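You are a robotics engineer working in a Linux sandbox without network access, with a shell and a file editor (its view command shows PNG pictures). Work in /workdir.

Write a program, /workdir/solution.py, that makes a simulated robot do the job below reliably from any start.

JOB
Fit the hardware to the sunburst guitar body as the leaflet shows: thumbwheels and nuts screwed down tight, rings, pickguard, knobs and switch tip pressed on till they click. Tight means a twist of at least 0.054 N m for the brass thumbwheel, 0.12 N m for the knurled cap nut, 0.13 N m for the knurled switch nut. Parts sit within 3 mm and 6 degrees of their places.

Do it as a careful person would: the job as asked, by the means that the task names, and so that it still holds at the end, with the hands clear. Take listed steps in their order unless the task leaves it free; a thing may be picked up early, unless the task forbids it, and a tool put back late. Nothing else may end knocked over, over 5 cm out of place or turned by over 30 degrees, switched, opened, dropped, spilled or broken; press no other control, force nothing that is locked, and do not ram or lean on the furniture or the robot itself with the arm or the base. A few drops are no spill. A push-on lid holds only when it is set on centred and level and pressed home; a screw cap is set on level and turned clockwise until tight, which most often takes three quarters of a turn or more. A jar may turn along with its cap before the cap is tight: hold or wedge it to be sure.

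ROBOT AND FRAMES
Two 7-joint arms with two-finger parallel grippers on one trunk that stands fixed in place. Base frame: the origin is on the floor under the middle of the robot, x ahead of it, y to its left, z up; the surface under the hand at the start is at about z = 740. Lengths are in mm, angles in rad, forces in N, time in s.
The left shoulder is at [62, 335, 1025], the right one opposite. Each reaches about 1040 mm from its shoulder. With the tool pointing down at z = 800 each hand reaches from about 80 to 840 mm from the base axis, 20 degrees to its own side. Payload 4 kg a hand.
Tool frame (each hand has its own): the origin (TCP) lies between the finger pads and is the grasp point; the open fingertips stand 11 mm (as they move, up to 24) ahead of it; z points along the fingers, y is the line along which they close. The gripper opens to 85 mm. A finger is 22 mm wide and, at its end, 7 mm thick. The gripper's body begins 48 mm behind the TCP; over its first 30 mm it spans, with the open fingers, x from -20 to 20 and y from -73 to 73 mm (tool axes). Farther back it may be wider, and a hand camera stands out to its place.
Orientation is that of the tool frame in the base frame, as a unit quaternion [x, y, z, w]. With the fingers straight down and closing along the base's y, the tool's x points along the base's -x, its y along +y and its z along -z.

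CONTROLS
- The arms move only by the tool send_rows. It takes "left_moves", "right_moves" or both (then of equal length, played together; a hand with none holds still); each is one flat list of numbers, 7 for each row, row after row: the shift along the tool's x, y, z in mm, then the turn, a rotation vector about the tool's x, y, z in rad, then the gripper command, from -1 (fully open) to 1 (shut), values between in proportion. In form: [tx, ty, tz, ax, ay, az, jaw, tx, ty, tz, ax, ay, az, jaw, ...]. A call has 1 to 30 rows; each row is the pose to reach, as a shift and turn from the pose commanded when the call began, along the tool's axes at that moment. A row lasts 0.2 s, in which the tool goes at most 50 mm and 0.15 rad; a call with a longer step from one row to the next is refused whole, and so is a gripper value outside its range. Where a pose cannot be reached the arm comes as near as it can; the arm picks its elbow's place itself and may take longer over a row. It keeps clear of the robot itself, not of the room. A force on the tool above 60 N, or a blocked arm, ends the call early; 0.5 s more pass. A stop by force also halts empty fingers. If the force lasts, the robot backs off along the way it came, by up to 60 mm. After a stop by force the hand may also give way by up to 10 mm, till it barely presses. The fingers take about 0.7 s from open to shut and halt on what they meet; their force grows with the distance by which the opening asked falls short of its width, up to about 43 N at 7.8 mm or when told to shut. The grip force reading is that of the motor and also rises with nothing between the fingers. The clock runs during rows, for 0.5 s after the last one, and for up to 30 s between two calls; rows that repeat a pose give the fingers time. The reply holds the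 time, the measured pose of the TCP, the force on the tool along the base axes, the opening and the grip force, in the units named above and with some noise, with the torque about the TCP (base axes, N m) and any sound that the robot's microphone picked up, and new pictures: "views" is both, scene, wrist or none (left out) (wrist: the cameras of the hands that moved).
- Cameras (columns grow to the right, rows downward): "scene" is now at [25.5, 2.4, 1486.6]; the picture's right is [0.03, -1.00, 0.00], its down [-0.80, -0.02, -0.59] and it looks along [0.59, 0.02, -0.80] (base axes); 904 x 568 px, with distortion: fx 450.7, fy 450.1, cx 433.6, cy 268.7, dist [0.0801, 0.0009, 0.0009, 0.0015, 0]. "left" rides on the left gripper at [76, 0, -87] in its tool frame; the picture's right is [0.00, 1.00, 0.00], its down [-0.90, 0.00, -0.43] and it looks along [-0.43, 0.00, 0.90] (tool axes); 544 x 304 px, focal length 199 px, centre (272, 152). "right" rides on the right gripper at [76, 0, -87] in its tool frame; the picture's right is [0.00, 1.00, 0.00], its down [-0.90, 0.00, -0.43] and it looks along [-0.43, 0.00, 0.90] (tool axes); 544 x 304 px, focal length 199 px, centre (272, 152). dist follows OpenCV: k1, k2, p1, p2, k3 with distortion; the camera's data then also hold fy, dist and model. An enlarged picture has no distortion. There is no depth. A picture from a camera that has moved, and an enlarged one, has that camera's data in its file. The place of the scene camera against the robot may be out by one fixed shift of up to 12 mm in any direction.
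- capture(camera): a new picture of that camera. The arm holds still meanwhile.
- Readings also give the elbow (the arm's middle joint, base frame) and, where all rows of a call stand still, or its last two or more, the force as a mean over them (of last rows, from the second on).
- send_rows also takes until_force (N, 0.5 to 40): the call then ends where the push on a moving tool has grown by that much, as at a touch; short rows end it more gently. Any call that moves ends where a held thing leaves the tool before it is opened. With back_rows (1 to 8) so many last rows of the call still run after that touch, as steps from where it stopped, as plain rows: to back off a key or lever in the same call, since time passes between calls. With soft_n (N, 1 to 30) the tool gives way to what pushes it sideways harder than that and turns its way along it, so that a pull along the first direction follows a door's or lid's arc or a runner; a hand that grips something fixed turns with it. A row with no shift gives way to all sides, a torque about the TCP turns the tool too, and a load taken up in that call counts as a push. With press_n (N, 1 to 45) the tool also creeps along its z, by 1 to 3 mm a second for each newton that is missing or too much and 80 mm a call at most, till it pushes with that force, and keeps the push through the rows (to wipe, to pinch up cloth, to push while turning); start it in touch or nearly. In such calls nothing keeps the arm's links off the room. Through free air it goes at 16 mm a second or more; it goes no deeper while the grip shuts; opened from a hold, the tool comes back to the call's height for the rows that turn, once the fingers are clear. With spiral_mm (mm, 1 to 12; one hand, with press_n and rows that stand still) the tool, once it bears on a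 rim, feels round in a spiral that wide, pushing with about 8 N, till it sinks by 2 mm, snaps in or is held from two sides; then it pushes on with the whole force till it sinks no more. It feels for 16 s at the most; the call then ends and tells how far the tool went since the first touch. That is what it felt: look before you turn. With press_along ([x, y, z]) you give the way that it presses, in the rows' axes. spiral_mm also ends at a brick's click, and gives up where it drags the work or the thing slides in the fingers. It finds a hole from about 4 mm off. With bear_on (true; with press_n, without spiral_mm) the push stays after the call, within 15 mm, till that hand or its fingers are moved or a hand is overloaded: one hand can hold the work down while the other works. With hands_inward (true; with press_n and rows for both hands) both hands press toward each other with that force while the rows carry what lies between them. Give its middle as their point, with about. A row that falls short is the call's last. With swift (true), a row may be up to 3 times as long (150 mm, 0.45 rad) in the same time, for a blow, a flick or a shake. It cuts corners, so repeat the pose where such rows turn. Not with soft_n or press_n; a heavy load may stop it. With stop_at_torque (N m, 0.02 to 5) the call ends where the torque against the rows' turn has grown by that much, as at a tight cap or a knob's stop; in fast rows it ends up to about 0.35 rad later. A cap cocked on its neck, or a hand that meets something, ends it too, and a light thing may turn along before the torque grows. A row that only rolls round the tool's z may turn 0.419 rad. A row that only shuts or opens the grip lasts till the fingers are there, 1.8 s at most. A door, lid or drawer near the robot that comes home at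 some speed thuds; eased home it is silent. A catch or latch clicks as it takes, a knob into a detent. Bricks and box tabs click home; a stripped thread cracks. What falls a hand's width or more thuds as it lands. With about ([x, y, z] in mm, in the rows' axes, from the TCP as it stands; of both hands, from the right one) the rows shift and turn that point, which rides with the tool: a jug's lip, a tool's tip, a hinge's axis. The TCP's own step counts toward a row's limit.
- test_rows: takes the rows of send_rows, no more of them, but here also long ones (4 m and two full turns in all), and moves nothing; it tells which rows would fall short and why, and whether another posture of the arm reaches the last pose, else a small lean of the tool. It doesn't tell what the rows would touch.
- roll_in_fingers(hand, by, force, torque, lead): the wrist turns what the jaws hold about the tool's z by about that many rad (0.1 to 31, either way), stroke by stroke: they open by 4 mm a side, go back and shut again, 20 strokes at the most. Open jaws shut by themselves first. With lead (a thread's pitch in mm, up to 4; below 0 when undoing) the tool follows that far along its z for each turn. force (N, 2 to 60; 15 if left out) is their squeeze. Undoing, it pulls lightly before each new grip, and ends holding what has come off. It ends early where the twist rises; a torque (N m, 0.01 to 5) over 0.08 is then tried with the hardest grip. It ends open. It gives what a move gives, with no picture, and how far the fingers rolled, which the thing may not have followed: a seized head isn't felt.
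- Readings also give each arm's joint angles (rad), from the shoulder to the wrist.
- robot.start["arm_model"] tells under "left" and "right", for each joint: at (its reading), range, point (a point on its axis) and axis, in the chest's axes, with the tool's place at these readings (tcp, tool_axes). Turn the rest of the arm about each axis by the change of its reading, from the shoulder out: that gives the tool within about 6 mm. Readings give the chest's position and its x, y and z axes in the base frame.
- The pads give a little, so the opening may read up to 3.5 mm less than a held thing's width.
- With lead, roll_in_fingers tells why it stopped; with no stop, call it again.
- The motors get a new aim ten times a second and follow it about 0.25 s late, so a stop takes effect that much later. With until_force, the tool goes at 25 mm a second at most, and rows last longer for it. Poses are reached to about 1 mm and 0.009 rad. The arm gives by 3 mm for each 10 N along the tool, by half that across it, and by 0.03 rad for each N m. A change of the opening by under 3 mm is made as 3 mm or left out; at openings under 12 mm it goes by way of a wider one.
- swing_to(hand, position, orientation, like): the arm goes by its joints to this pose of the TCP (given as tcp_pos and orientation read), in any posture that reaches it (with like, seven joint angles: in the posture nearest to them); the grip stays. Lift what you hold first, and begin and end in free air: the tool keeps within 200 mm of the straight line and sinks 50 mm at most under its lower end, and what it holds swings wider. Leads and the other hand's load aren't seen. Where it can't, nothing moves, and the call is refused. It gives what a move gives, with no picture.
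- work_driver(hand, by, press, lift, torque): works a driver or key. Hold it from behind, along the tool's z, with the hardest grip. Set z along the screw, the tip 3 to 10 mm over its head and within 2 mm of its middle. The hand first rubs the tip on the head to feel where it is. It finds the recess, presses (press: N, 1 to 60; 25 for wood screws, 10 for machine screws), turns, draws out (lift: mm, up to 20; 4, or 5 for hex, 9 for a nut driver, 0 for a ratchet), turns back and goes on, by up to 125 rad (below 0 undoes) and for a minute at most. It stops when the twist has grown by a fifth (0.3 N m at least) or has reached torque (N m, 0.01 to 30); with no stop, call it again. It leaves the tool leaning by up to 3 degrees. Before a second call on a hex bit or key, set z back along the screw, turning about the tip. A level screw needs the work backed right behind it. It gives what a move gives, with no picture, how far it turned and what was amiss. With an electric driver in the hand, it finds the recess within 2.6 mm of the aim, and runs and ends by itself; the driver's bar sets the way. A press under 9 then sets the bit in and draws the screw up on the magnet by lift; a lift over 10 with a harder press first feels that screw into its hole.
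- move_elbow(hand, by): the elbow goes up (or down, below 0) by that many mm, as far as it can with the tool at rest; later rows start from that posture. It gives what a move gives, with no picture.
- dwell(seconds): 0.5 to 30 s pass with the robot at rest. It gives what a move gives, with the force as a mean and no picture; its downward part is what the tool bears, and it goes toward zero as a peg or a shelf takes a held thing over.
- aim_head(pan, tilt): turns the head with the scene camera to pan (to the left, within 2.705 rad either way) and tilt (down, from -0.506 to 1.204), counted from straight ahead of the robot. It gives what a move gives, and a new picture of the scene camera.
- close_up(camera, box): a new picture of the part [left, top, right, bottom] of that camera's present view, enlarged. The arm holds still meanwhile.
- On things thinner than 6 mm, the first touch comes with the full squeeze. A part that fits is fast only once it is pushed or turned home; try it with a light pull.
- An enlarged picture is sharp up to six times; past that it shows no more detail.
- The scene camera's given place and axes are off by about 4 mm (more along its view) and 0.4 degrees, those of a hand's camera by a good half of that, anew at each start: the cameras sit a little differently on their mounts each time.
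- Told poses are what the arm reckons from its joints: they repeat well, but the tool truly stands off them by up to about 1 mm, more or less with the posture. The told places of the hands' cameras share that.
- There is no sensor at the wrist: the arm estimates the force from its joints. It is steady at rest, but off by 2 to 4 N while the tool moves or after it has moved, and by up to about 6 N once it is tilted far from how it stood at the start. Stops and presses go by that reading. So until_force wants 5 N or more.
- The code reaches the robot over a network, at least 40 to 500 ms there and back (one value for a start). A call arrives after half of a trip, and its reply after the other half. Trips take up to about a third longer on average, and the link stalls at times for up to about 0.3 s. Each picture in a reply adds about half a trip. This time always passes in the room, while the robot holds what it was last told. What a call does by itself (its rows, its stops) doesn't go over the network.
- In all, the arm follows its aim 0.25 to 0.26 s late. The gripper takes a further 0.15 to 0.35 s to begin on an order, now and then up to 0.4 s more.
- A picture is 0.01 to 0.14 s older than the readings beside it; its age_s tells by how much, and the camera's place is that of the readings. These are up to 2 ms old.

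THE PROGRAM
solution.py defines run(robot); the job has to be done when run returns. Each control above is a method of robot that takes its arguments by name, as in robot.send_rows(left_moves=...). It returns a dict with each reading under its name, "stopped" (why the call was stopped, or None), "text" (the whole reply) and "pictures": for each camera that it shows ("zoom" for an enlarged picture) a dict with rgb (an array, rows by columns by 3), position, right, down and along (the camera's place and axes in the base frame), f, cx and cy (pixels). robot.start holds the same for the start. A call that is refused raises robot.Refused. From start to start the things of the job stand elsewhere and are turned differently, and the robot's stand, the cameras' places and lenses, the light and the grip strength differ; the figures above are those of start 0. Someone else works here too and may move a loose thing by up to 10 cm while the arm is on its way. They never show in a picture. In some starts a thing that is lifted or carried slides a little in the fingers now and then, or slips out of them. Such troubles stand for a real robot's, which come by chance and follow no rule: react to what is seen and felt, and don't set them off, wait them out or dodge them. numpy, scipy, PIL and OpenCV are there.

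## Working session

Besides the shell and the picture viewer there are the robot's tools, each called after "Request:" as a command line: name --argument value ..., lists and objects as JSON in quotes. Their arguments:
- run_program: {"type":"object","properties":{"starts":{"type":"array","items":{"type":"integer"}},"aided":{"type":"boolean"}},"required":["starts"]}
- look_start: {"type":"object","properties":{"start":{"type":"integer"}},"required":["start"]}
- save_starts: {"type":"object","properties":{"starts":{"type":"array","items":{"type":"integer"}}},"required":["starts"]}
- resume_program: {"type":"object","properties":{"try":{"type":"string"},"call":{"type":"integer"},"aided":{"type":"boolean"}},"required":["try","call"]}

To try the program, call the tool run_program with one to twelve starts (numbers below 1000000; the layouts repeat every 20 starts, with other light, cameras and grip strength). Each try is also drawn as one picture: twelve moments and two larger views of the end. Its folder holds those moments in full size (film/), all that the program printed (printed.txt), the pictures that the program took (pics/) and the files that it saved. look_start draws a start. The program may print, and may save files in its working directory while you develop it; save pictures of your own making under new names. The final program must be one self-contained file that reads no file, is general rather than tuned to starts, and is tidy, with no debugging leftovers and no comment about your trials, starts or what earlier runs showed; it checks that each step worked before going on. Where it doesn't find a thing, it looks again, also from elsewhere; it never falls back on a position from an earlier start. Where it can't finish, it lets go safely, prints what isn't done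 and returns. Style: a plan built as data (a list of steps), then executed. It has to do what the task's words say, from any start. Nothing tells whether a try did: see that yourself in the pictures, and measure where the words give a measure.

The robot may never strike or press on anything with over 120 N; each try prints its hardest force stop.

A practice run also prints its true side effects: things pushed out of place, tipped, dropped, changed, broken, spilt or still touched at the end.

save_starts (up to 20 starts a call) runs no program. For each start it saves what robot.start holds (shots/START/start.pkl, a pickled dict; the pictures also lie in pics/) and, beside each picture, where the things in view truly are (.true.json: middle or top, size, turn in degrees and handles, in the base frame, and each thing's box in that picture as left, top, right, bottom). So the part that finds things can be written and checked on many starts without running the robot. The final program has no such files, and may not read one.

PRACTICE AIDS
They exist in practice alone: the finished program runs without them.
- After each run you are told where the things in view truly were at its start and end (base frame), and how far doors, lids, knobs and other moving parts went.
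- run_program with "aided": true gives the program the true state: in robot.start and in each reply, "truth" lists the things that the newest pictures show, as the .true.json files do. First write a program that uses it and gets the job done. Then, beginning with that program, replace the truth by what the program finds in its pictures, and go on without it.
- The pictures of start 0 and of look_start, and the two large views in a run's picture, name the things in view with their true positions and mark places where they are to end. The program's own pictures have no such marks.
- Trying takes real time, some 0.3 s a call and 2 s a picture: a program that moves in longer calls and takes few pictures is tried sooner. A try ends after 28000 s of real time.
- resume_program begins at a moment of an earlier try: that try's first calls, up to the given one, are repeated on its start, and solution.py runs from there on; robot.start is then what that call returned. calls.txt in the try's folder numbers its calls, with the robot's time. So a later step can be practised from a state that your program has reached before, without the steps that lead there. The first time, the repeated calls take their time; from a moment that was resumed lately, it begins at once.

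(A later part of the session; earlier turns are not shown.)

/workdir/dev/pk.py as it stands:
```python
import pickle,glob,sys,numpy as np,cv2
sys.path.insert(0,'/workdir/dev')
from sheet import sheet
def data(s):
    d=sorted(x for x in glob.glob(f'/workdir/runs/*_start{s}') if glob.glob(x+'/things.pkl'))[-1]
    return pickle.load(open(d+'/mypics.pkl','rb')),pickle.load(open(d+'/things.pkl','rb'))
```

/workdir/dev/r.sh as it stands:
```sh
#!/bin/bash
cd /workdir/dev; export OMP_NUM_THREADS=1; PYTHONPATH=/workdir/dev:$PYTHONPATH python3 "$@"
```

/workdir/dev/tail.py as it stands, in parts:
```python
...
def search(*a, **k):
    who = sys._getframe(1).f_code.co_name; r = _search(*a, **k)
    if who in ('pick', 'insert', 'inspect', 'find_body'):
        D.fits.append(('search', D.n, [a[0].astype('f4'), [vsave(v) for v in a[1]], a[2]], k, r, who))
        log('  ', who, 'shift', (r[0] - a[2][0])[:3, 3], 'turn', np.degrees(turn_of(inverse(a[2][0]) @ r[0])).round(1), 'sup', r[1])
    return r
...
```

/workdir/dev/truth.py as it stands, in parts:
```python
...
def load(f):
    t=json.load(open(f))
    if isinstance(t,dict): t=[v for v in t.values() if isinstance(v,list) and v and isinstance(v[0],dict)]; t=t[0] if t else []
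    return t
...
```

```bash
cd /workdir/dev; cat > t_reach.py <<'E'
from load import *
import pickle
from collections import Counter
R=[]
for s in (4,15,9): R+=pickle.load(open(f'/workdir/runs/018_start{s}/reach.pkl','rb'))
print(len(R)); print(R[0][4][:300])
C=Counter(); 
for name,g,n,roll,t in R:
    ok='short' not in t
    C[name,ok]+=1
    if not ok:
        side=1 if name=='left' else -1
        print(name[0],g[:3,3].round(),g[:3,2].round(2),'roll %.1f'%roll,n,re.sub(r'\s+',' ',t)[:210].replace('would fall short','').replace('(1 is at the shoulder)',''))
print(C)
E
./r.sh t_reach.py | cut -c1-260 | head -70
```

```text
1320
every row is in reach
l [769. 375. 786.] [ 0.09 -0.56 -0.83] roll 1.2 27 left hand : row 25, 26, 27 (row 25: joint 4 at its end ; short by 18.0 mm and 4.939 rad; another posture of the arm reaches the last pose)
l [812. 486. 761.] [ 0.29 -0.17 -0.94] roll 2.2 30 left hand : row 22, 23, 24, 25, 26, 27, 28, 29, 30 (row 22: joint 7 at its end ; short by 6.0 mm and 1.239 rad; another posture of the arm reaches the last pose)
l [782. 497. 782.] [ 0.03  0.4  -0.91] roll 1.5 26 left hand : row 26 (row 26: joint 4 at its end ; short by 9.0 mm and 3.037 rad; another posture of the arm reaches the last pose)
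l [907. 514. 776.] [ 0.52  0.04 -0.85] roll 2.6 30 left hand : row 21, 22, 23, 24, 25, 26, 27, 28, 29, 30 (row 21: joint 7 at its end ; short by 4.0 mm and 1.396 rad; another posture of the arm reaches the last pose)
l [879. 377. 789.] [ 0.34  0.03 -0.94] roll 1.3 25 left hand : row 25 (row 25: joint 4 at its end ; short by 19.0 mm and 4.974 rad; another posture of the arm reaches the last pose)
l [574. 442. 833.] [ 0.16  0.02 -0.99] roll 1.6 28 left hand : row 25, 26, 27, 28 (row 25: joint 7 at its end ; short by 2.0 mm and 0.977 rad; another posture of the arm reaches the last pose)
l [ 538. -166.  785.] [ 0.17  0.22 -0.96] roll 2.4 25 left hand : row 25 (row 25: joint 3, 4, 7 at its end ; short by 3.0 mm and 0.925 rad; another posture of the arm reaches the last pose)
l [622. 475. 821.] [-0.17 -0.73 -0.66] roll 1.1 27 left hand : row 26, 27 (row 26: joint 6 at its end ; short by 14.0 mm and 5.341 rad; another posture of the arm reaches the last pose)
l [786. 576. 814.] [ 0.48 -0.58 -0.65] roll 1.7 30 left hand : row 22, 23, 24, 25, 26, 27, 28, 29, 30 (row 22: joint 7 at its end ; short by 6.0 mm and 1.326 rad; another posture of the arm reaches the last pose)
l [569. 502. 776.] [ 0.03  0.01 -1.  ] roll 2.3 30 left hand : row 22, 23, 24, 25, 26, 27, 28, 29 (row 22: joint 6, 7 at its end ; short by 3.0 mm and 1.082 rad; another posture of the arm reaches the last pose)
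l [816. 470. 826.] [ 0.21 -0.08 -0.97] roll 1.7 29 left hand : row 25, 26, 27, 28, 29 (row 25: joint 7 at its end ; short by 4.0 mm and 1.536 rad; another posture of the arm reaches the last pose)
l [393. 285. 849.] [-0.14 -0.55 -0.82] roll 1.6 30 left hand : row 23, 24, 25, 26 (row 23: joint 6, 7 at its end ; short by 1.0 mm and 0.524 rad; another posture of the arm reaches the last pose)
l [586. 495. 836.] [-0.39  0.34 -0.85] roll 1.5 26 left hand : row 26 (row 26: joint 6, 7 at its end ; short by 3.0 mm and 1.466 rad; another posture of the arm reaches the last pose)
l [446. 396. 845.] [ 0.09  0.53 -0.84] roll 2.5 26 left hand : row 25, 26 (row 25: joint 6, 7 at its end ; short by 1.0 mm and 0.436 rad; another posture of the arm reaches the last pose)
l [818. 480. 817.] [ 0.47 -0.31 -0.82] roll 1.3 30 left hand : row 25, 26, 27, 28, 29, 30 (row 25: joint 7 at its end ; short by 5.0 mm and 1.239 rad; another posture of the arm reaches the last pose)
l [564. 504. 758.] [ 0.01 -0.   -1.  ] roll 1.8 30 left hand : row 25, 26, 27, 28, 29, 30 (row 25: joint 7 at its end ; short by 2.0 mm and 1.152 rad; another posture of the arm reaches the last pose)
l [779. 127. 833.] [ 0.11 -0.13 -0.99] roll 1.8 26 left hand : row 25, 26 (row 25: joint 7 at its end ; short by 4.0 mm and 1.169 rad; another posture of the arm reaches the last pose)
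l [600. 295. 786.] [-0.17 -0.41 -0.9 ] roll 2.0 30 left hand : row 23, 24, 25, 26, 27, 28, 29, 30 (row 23: joint 6, 7 at its end ; short by 2.0 mm and 0.96 rad; another posture of the arm reaches the last pose)
l [764. 488. 821.] [ 0.04 -0.01 -1.  ] roll 1.4 27 left hand : row 25, 26, 27 (row 25: joint 7 at its end ; short by 4.0 mm and 1.676 rad; another posture of the arm reaches the last pose)
l [394.  -0. 820.] [-0.3  -0.46 -0.83] roll 1.4 26 left hand : row 25, 26 (row 25: joint 7 at its end ; short by 1.0 mm and 0.175 rad; another posture of the arm reaches the last pose)
l [ 349. -267.  854.] [ 0.87  0.11 -0.48] roll 0.1 23 left hand : row 21, 22, 23 (row 21: the arm would meet the other arm; short by 23.0 mm and 0.087 rad; no clear posture reaches the last pose from here; it does with the tool turned by [-0.07, -0
l [809. 330. 784.] [ 0.12 -0.15 -0.98] roll 2.1 30 left hand : row 24, 25, 26, 27, 28, 29, 30 (row 24: joint 7 at its end ; short by 4.0 mm and 1.292 rad; another posture of the arm reaches the last pose)
l [926. -83. 824.] [ 0.63 -0.54 -0.55] roll 2.5 30 left hand : row 20, 21, 22, 23, 24, 25 (row 20: joint 7 at its end ; short by 4.0 mm and 0.559 rad; another posture of the arm reaches the last pose)
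l [719. 377. 835.] [ 0.12  0.   -0.99] roll 1.3 25 left hand : row 25 (row 25: joint 7 at its end ; short by 4.0 mm and 1.292 rad; another posture of the arm reaches the last pose)
l [876. 474. 829.] [ 0.53 -0.5  -0.69] roll 1.2 30 left hand : row 26, 27, 28, 29, 30 (row 26: joint 4 at its end ; short by 17.0 mm and 5.253 rad; another posture of the arm reaches the last pose)
l [510. 496. 843.] [-0.39 -0.12 -0.91] roll 1.5 28 left hand : row 25, 26, 27, 28 (row 25: joint 6, 7 at its end ; short by 3.0 mm and 1.204 rad; another posture of the arm reaches the last pose)
l [640. 492. 832.] [ 0.19 -0.82 -0.55] roll 2.0 30 left hand : row 20, 21, 22, 23, 24, 25, 26, 27, 28, 29, 30 (row 20: joint 7 at its end ; short by 4.0 mm and 1.222 rad; another posture of the arm reaches the last pose)
l [834. 230. 823.] [ 0.24  0.04 -0.97] roll 1.9 28 left hand : row 26, 27, 28 (row 26: joint 4 at its end ; short by 13.0 mm and 3.578 rad; another posture of the arm reaches the last pose)
l [891.  76. 834.] [ 0.59  0.12 -0.8 ] roll 2.1 25 left hand : row 25 (row 25: joint 4 at its end ; short by 16.0 mm and 4.643 rad; another posture of the arm reaches the last pose)
l [893.  37. 836.] [ 0.59 -0.01 -0.81] roll 2.5 29 left hand : row 26 (row 26: joint 4 at its end ; short by 17.0 mm and 4.433 rad; another posture of the arm reaches the last pose)
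l [433. 348. 774.] [ 0.04  0.12 -0.99] roll 1.8 25 left hand : row 25 (row 25: joint 7 at its end ; short by 1.0 mm and 0.419 rad; another posture of the arm reaches the last pose)
l [ 701. -316.  800.] [ 0.2  -0.75 -0.64] roll 1.5 27 left hand : row 26 (row 26: joint 4 at its end ; short by 38.0 mm and 5.48 rad; another posture of the arm reaches the last pose)
r [382. 135. 804.] [-0.44  0.61 -0.66] roll -1.8 30 right hand : row 25, 26, 27 (row 25: joint 7 at its end ; short by 1.0 mm and 0.209 rad; another posture of the arm reaches the last pose)
r [ 849. -563.  859.] [ 0.65  0.56 -0.51] roll -1.7 30 right hand : row 22, 23, 24, 25, 26, 27, 28, 29, 30 (row 22: joint 4 at its end ; short by 12.0 mm and 4.503 rad; another posture of the arm reaches the last pose)
r [328. -81. 798.] [-0.75  0.31 -0.59] roll -2.1 30 right hand : row 24, 25 (row 24: joint 6, 7 at its end ; short by 1.0 mm and 0.157 rad; another posture of the arm reaches the last pose)
r [ 926. -181.  821.] [ 0.56 -0.1  -0.82] roll -1.9 26 right hand : row 25 (row 25: joint 4 at its end ; short by 17.0 mm and 4.782 rad; another posture of the arm reaches the last pose)
r [ 436. -473.  777.] [-0.  0. -1.] roll -1.1 25 right hand : row 25 (row 25: joint 7 at its end ; short by 2.0 mm and 0.838 rad; another posture of the arm reaches the last pose)
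r [695.  43. 784.] [-0.18  0.58 -0.79] roll -1.9 28 right hand : row 25, 26, 27, 28 (row 25: joint 7 at its end ; short by 3.0 mm and 0.803 rad; another posture of the arm reaches the last pose)
r [805. -37. 759.] [ 0.11  0.68 -0.73] roll -2.3 30 right hand : row 23, 24, 25, 26, 27, 28, 29, 30 (row 23: joint 7 at its end ; short by 3.0 mm and 0.803 rad; another posture of the arm reaches the last pose)
r [ 746. -651.  802.] [ 0.3   0.24 -0.92] roll -1.8 30 right hand : row 23, 24, 25, 26, 27, 28, 29, 30 (row 23: joint 7 at its end ; short by 6.0 mm and 1.536 rad; another posture of the arm reaches the last pose)
r [ 470. -226.  771.] [-0.22  0.06 -0.97] roll -1.8 27 right hand : row 25, 26, 27 (row 25: joint 6, 7 at its end ; short by 2.0 mm and 0.454 rad; another posture of the arm reaches the last pose)
r [ 664. -592.  773.] [ 0.28  0.46 -0.85] roll -0.8 28 right hand : row 25, 26, 27, 28 (row 25: joint 7 at its end ; short by 4.0 mm and 1.449 rad; another posture of the arm reaches the last pose)
r [947. -51. 803.] [ 0.6   0.43 -0.68] roll -1.9 30 right hand : row 25, 26, 27, 28, 29, 30 (row 25: joint 4 at its end ; short by 20.0 mm and 4.747 rad; another posture of the arm reaches the last pose)
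r [ 738. -540.  804.] [-0.01 -0.02 -1.  ] roll -1.6 29 right hand : row 25, 26, 27, 28, 29 (row 25: joint 7 at its end ; short by 4.0 mm and 1.658 rad; another posture of the arm reaches the last pose)
r [ 468. -280.  807.] [-0.25 -0.24 -0.94] roll -2.4 30 right hand : row 25, 26, 27, 28 (row 25: joint 6, 7 at its end ; short by 1.0 mm and 0.524 rad; another posture of the arm reaches the last pose)
r [ 757. -411.  841.] [-0.04 -0.49 -0.87] roll -1.8 27 right hand : row 26, 27 (row 26: joint 4 at its end ; short by 7.0 mm and 2.478 rad; another posture of the arm reaches the last pose)
r [ 312. -626.  827.] [-0.21  0.14 -0.97] roll -1.0 28 right hand : row 25, 26, 27, 28 (row 25: joint 6, 7 at its end ; short by 4.0 mm and 1.344 rad; another posture of the arm reaches the last pose)
r [652. 413. 757.] [ 0.29  0.76 -0.58] roll -2.5 30 right hand : row 22, 23 (row 22: joint 7 at its end ; short by 1.0 mm and 0.105 rad; another posture of the arm reaches the last pose)
r [ 448. -660.  851.] [-0.45  0.15 -0.88] roll -2.2 30 right hand : row 21, 22, 23, 24, 25, 26, 27, 28, 29, 30 (row 21: joint 6, 7 at its end ; short by 4.0 mm and 1.501 rad; another posture of the arm reaches the last pose)
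r [ 827. -136.  789.] [ 0.47 -0.49 -0.73] roll -2.5 28 right hand : row 26, 27, 28 (row 26: joint 4 at its end ; short by 9.0 mm and 3.368 rad; another posture of the arm reaches the last pose)
r [ 577. -356.  759.] [-0.54 -0.47 -0.7 ] roll -2.5 30 right hand : row 23, 24, 25, 26, 27, 28, 29, 30 (row 23: joint 6, 7 at its end ; short by 5.0 mm and 1.187 rad; another posture of the arm reaches the last pose)
r [ 727. -545.  848.] [-0.14 -0.54 -0.83] roll -1.8 29 right hand : row 26, 27, 28, 29 (row 26: joint 4 at its end ; short by 6.0 mm and 2.321 rad; another posture of the arm reaches the last pose)
r [ 398. -448.  848.] [-0.27  0.28 -0.92] roll -1.5 30 right hand : row 25, 26, 27, 28, 29, 30 (row 25: joint 6, 7 at its end ; short by 2.0 mm and 0.908 rad; another posture of the arm reaches the last pose)
r [ 919. -478.  835.] [ 0.64  0.41 -0.65] roll -2.2 30 right hand : row 20, 21, 22, 23, 24, 25, 26, 27, 28, 29, 30 (row 20: joint 7 at its end ; short by 3.0 mm and 1.257 rad; another posture of the arm reaches the last pose)
r [ 554. -393.  806.] [ 0.13  0.68 -0.72] roll -1.3 30 right hand : row 24, 25, 26, 27, 28, 29, 30 (row 24: joint 7 at its end ; short by 1.0 mm and 0.925 rad; another posture of the arm reaches the last pose)
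r [ 398. -547.  799.] [-0.18 -0.29 -0.94] roll -2.5 30 right hand : row 23, 24, 25, 26, 27, 28, 29 (row 23: joint 6, 7 at its end ; short by 3.0 mm and 0.995 rad; another posture of the arm reaches the last pose)
r [ 573. -189.  855.] [-0.    0.71 -0.71] roll -1.9 30 right hand : row 22, 23, 24, 25, 26, 27 (row 22: joint 7 at its end ; short by 2.0 mm and 0.593 rad; another posture of the arm reaches the last pose)
r [ 863. -607.  814.] [ 0.41 -0.17 -0.9 ] roll -2.4 30 right hand : row 22, 23, 24, 25, 26, 27, 28, 29, 30 (row 22: joint 7 at its end ; short by 8.0 mm and 1.501 rad; another posture of the arm reaches the last pose)
r [ 578. -357.  819.] [ 0.24  0.67 -0.7 ] roll -0.7 29 right hand : row 25, 26, 27, 28, 29 (row 25: joint 7 at its end ; short by 2.0 mm and 0.942 rad; another posture of the arm reaches the last pose)
r [ 757. -185.  776.] [-0.02  0.06 -1.  ] roll -1.9 28 right hand : row 25, 26, 27, 28 (row 25: joint 7 at its end ; short by 4.0 mm and 1.187 rad; another posture of the arm reaches the last pose)
r [ 819. -603.  785.] [ 0.14 -0.77 -0.62] roll -2.4 30 right hand : row 25, 26, 27, 28, 29, 30 (row 25: joint 4 at its end ; short by 9.0 mm and 3.246 rad; another posture of the arm reaches the last pose)
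r [ 773. -226.  755.] [ 0.03 -0.09 -1.  ] roll -2.4 30 right hand : row 24, 25, 26, 27, 28, 29, 30 (row 24: joint 7 at its end ; short by 4.0 mm and 1.187 rad; another posture of the arm reaches the last pose)
r [524. 343. 815.] [-0.21  0.61 -0.77] roll -2.5 30 right hand : row 25, 26, 27, 28, 29, 30 (row 25: joint 7 at its end ; short by 2.0 mm and 0.367 rad; another posture of the arm reaches the last pose)
r [713. -95. 790.] [-0.14  0.22 -0.96] roll -1.9 28 right hand : row 26, 27, 28 (row 26: joint 7 at its end ; short by 3.0 mm and 0.925 rad; another posture of the arm reaches the last pose)
l [ 309. -300.  808.] [ 0.61  0.24 -0.75] roll -0.5 22 left hand : row 20, 21, 22 (row 20: the arm would meet the other arm; short by 36.0 mm and 0.105 rad; no clear posture reaches the last pose from here; it does with the tool turned by [-0.384, -
l [673.  -3. 769.] [-0.1  -0.1  -0.99] roll 2.5 30 left hand : row 25, 26, 27, 28, 29, 30 (row 25: joint 7 at its end ; short by 3.0 mm and 0.768 rad; another posture of the arm reaches the last pose)
l [322. 579. 781.] [ 0.04 -0.48 -0.88] roll 2.6 30 left hand : row 17, 18, 19, 20, 21, 22, 23, 24 (row 17: joint 6, 7 at its end ; short by 4.0 mm and 1.134 rad; another posture of the arm reaches the last pose)
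l [ 550. -236.  813.] [ 0.11 -0.09 -0.99] roll 2.4 26 left hand : row 25, 26 (row 25: joint 7 at its end ; short by 3.0 mm and 0.576 rad; another posture of the arm reaches the last pose)Traceback (most recent call last):
  File "/workdir/dev/t_reach.py", line 13, in <module>
    print(name[0],g[:3,3].round(),g[:3,2].round(2),'roll %.1f'%roll,n,re.sub(r'\s+',' ',t)[:210].replace('would fall short','').replace('(1 is at the shoulder)',''))
    ~~~~~^^^^^^^^^^^^^^^^^^^^^^^^^^^^^^^^^^^^^^^^^^^^^^^^^^^^^^^^^^^^^^^^^^^^^^^^^^^^^^^^^^^^^^^^^^^^^^^^^^^^^^^^^^^^^^^^^^^^^^^^^^^^^^^^^^^^^^^^^^^^^^^^^^^^^^^^^^^^
BrokenPipeError: [Errno 32] Broken pipe
```

```bash
cd /workdir/dev; ./r.sh t_reach.py > /tmp/o.txt; grep -v "joint 7 at\|, 7 at\|joint 4 at its end ; short by [0-9.]* mm and [2-6]\." /tmp/o.txt | sed 's/left hand : //; s/right hand : //' | cut -c1-170 | head -60; echo; awk '($1=="l"||$1=="r")' /tmp/o.txt | python3 -c "
import sys,re
for l in sys.stdin:
    m=re.search(r'roll (-?[\d.]+)',l); r=float(m.group(1))
    if (l[0]=='l' and r<0.4) and 'other arm' not in l: print(l[:200].strip())
" | head -20
```

```text
1320
every row is in reach
l [622. 475. 821.] [-0.17 -0.73 -0.66] roll 1.1 27 row 26, 27 (row 26: joint 6 at its end ; short by 14.0 mm and 5.341 rad; another posture of the arm reaches the last po
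l [ 349. -267.  854.] [ 0.87  0.11 -0.48] roll 0.1 23 row 21, 22, 23 (row 21: the arm would meet the other arm; short by 23.0 mm and 0.087 rad; no clear posture reaches t
l [ 309. -300.  808.] [ 0.61  0.24 -0.75] roll -0.5 22 row 20, 21, 22 (row 20: the arm would meet the other arm; short by 36.0 mm and 0.105 rad; no clear posture reaches 
l [ 319. -430.  836.] [ 0.68 -0.17 -0.71] roll 1.5 27 row 23, 24, 25, 26, 27 (row 23: the arm would meet the other arm; short by 29.0 mm and 0.14 rad; no clear posture re
r [387. 460. 757.] [ 0.77  0.28 -0.58] roll -2.0 30 row 27, 28, 29, 30 (row 27: the arm would meet the other arm; short by 7.0 mm and 0.052 rad; no clear posture reaches 
l [ 271. -425.  780.] [ 0.66 -0.15 -0.73] roll 0.3 25 row 21, 22, 23, 24, 25 (row 21: the arm would meet the other arm; short by 29.0 mm and 0.105 rad; no clear posture r
r [273. 481. 759.] [ 0.65  0.34 -0.68] roll -0.3 30 row 19, 20, 21, 22, 23, 24, 25, 26, 27, 28, 29, 30 (row 19: the arm would meet the robot's body; short by 14.0 mm and 
r [286. 533. 789.] [ 0.59  0.51 -0.63] roll -0.4 30 row 19, 20, 21, 22, 23, 24, 25, 26, 27, 28, 29, 30 (row 19: the arm would meet the robot's body; short by 15.0 mm and 
Counter({('left', True): 564, ('right', True): 479, ('right', False): 181, ('left', False): 96})
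```

```bash
cd /workdir/dev; cat > t_reach2.py <<'E'
from load import *
import pickle
R=[]
for s in (4,15,9): R+=pickle.load(open(f'/workdir/runs/018_start{s}/reach.pkl','rb'))
L=[]
for name,g,n,roll,t in R:
    side=1 if name=='left' else -1; w=g[:3,3]-310*g[:3,2]
    if w[0]<230 and ('short' not in t or 'meet' in t): L.append((round(w[1]*side),round(w[0]),round(w[2]),'MEET' if 'meet' in t else ''))
print(sorted(L))
E
./r.sh t_reach2.py; grep -A12 -B14 "left the tool\|slipped" ../runs/016_start10/log.txt | cut -c1-200 | head -60
```

```text
[(-378, 65, 1007, 'MEET'), (-378, 165, 991, ''), (-378, 169, 1026, ''), (-376, 71, 969, 'MEET'), (-376, 103, 984, 'MEET'), (-376, 107, 1056, 'MEET'), (-376, 120, 1042, 'MEET'), (-375, 149, 936, 'MEET'), (-371, 166, 1020, ''), (-371, 211, 1040, ''), (-370, 170, 1025, ''), (-369, 210, 986, ''), (-368, 184, 1014, ''), (-367, 187, 1034, ''), (-363, 207, 1028, ''), (-362, 209, 1036, ''), (-361, 197, 1108, ''), (-360, 205, 1102, ''), (-313, 173, 1034, ''), (-309, 195, 931, ''), (-302, 80, 1003, 'MEET'), (-282, 171, 1014, ''), (-214, 156, 1054, ''), (-174, 178, 1093, ''), (-174, 216, 1025, ''), (-143, 109, 1004, ''), (-133, 229, 1098, ''), (-79, 118, 988, ''), (-74, 196, 1120, ''), (-52, 163, 992, ''), (-50, 192, 1009, ''), (26, 148, 1065, ''), (26, 214, 942, ''), (86, 169, 977, ''), (518, 211, 1162, '')]
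[380 961s]     l until7 [450.9  46.8 809.8] F [0.8, 1.3, -0.3] w 38.10 el 1349 
[387 971s]    inspect shift [ 0.4  -0.45 -0.04] turn [-0.5 -0.2  0.4] sup 0.73
[387 971s] STEP pickup (0, -46.9) real 1738
[391 976s]    locate pickup [389.6 313.  748.1] t0 off [ 0. -0.  0.] sup 0.69 2s
[391 976s]    plan direct left cost 0.02 tips [ 0.  0. 11.] pitch 0 pick tilt 0 0s
[393 981s]    pick shift [ 0.26  0.16 -0.28] turn [-0.1 -0.   0.1] sup 0.77
[403 999s]    insert shift [ 0.49 -0.09 -0.26] turn [0.  0.  0.2] sup 0.86
[404 999s]    refit_held d [-0.09 -0.25 -0.  ] turn [-0.1  0.1 -0.2] sup 0.78 0s
[409 1009s]     l until7 [453.  -47.4 810.8] F [0.0, -0.1, -1.3] w 38.10 el 1318 
[416 1018s]    inspect shift [-0.42 -0.35 -0.53] turn [-0.1 -0.2  0.7] sup 0.76
[416 1018s] STEP pickup ring (0, 46.9) real 1808
[420 1023s]    locate pickup ring [467.7 422.7 747.8] t0 off [ 2.  2. -0.] sup 0.86 2s
[420 1023s]    plan direct left cost 0.19 tips [ 0.  -0.   2.6] pitch 0 pick tilt 0 1s
[422 1029s]    pick shift [ 0.26 -0.52 -0.01] turn [0.1 0.  0. ] sup 0.83
[429 1047s]     l  [438.7 117.1 883.4] F [-1.3, 0.7, 0.1] w 4.50 el 1395 ['stop 19 : the held thing left the tool; the commanded pose i']
[429 1047s] !! TROUBLE the pickup ring slipped from the fingers
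[436 1056s]    inspect shift [-1.59  0.64 -1.7 ] turn [ 0.2 -0.4  0.2] sup 0.39
[442 1070s]     l until30 [451.5  46.5 806.9] F [-4.7, 2.3, 20.1] w 42.90 el 1346 
[446 1081s]     l until40 [452.   47.3 807.6] F [-6.5, 5.5, 32.7] w 39.90 el 1347 
[447 1082s]     l  [451.2  48.  819.7] F [-1.4, 0.0, 0.0] w 42.30 el 1353 ['stop 4 : the held thing left the tool; the commanded pose is']
[447 1082s] !! TROUBLE stopped in row 4 (left hand): the held thing left the tool; the commanded pose is now the measured one
[454 1091s]    inspect shift [-1.89  1.   -2.14] turn [0.  0.5 0.5] sup 0.37
[460 1106s]     l until30 [451.7  46.7 807.5] F [-3.3, 4.4, 23.2] w 39.60 el 1347 
[461 1108s]     l  [450.5  49.2 815.6] F [-1.1, 0.6, 0.4] w 42.30 el 1352 ['stop 4 : the held thing left the tool; the commanded pose is']
[461 1108s] !! TROUBLE stopped in row 4 (left hand): the held thing left the tool; the commanded pose is now the measured one
[468 1116s]    inspect shift [-1.08  1.68  2.18] turn [0.2 0.6 0.3] sup 0.36
[474 1130s]     l until30 [451.9  47.9 807.2] F [-2.8, 1.8, 12.4] w 42.30 el 1347 
[478 1142s]     l until40 [451.8  46.9 807.6] F [-4.7, 4.6, 22.5] w 39.60 el 1347 
[479 1143s]     l  [451.3  48.2 822.3] F [-0.2, 0.9, -0.5] w 42.30 el 1355 ['stop 4 : the held thing left the tool; the commanded pose is']
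[479 1143s] !! TROUBLE stopped in row 4 (left hand): the held thing left the tool; the commanded pose is now the measured one
[486 1151s]    inspect shift [-2.57  0.94 -2.41] turn [0.1 0.1 0.3] sup 0.39
[492 1166s]     l until30 [450.8  46.2 807.5] F [-3.7, 2.3, 20.2] w 39.60 el 1348 
[493 1167s]     l  [450.   49.3 816.3] F [-1.0, -0.7, 0.2] w 42.00 el 1353 ['stop 3 : the held thing left the tool; the commanded pose is']
[493 1167s] !! TROUBLE stopped in row 3 (left hand): the held thing left the tool; the commanded pose is now the measured one
[500 1176s]    inspect shift [-2.63  0.67 -2.18] turn [0.  0.2 0.5] sup 0.39
[506 1191s]     l until30 [450.2  46.4 807.5] F [-1.7, 2.2, 21.2] w 39.60 el 1348 
[507 1192s]     l  [449.6  49.1 816.6] F [1.6, 0.2, -0.9] w 42.30 el 1353 ['stop 3 : the held thing left the tool; the commanded pose is']
[507 1192s] !! TROUBLE stopped in row 3 (left hand): the held thing left the tool; the commanded pose is now the measured one
[514 1201s]    inspect shift [-1.01  1.99  2.81] turn [ 0.3  0.  -0. ] sup 0.36
[520 1215s]     l until30 [451.7  48.2 807.1] F [-2.0, 2.0, 10.9] w 42.90 el 1348 
[524 1226s]     l until40 [452.1  47.6 807.6] F [-4.4, 3.1, 21.7] w 39.30 el 1348 
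[525 1228s]     l  [451.3  49.5 822.2] F [-0.2, 0.8, 0.2] w 41.10 el 1356 ['stop 4 : the held thing left the tool; the commanded pose is']
[525 1228s] !! TROUBLE stopped in row 4 (left hand): the held thing left the tool; the commanded pose is now the measured one
[532 1237s]    inspect shift [-2.13  0.68 -2.27] turn [0.1 0.3 0.7] sup 0.37
[538 1251s]     l until30 [451.1  46.7 806.9] F [-3.3, 4.3, 20.1] w 42.90 el 1347 
[542 1263s]     l until40 [451.9  46.1 807.2] F [-4.2, 3.9, 28.5] w 40.80 el 1347 
[543 1264s]     l  [451.5  47.8 821.3] F [0.5, 1.0, -1.0] w 42.00 el 1355 ['stop 5 : the held thing left the tool; the commanded pose is']
[543 1264s] !! TROUBLE stopped in row 5 (left hand): the held thing left the tool; the commanded pose is now the measured one
[550 1273s]    inspect shift [-2.45 -0.1  -0.73] turn [-0.1  0.  -0.2] sup 0.36
[556 1289s]     l until30 [451.1  46.5 807.6] F [-1.7, 5.2, 19.1] w 39.60 el 1348 
[557 1290s]     l  [449.4  47.3 818.9] F [1.1, 2.6, -0.3] w 41.70 el 1354 ['stop 4 : the held thing left the tool; the commanded pose is']
[557 1290s] !! TROUBLE stopped in row 4 (left hand): the held thing left the tool; the commanded pose is now the measured one
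[564 1298s]    inspect shift [-2.64  0.84 -2.49] turn [0.1 0.1 0.2] sup 0.39
[570 1314s]     l until30 [450.8  47.2 807.4] F [-3.3, 4.5, 22.6] w 39.60 el 1348 
[574 1326s]     l until40 [450.7  45.5 807.6] F [-4.0, 3.9, 29.5] w 39.30 el 1348 
[575 1328s]     l  [450.1  47.5 821.1] F [-1.0, 1.1, -0.7] w 42.00 el 1355 ['stop 5 : the held thing left the tool; the commanded pose is']
[575 1328s] !! TROUBLE stopped in row 5 (left hand): the held thing left the tool; the commanded pose is now the measured one
[582 1336s]    inspect shift [-1.79  0.07 -1.09] turn [-0.1  0.3 -0.1] sup 0.37
[588 1351s]     l until30 [452.   46.3 807. ] F [-1.2, 1.6, 17.1] w 42.90 el 1347 
[592 1363s]     l until40 [452.   44.9 807.1] F [-3.1, 3.3, 27.2] w 41.10 el 1346 
```

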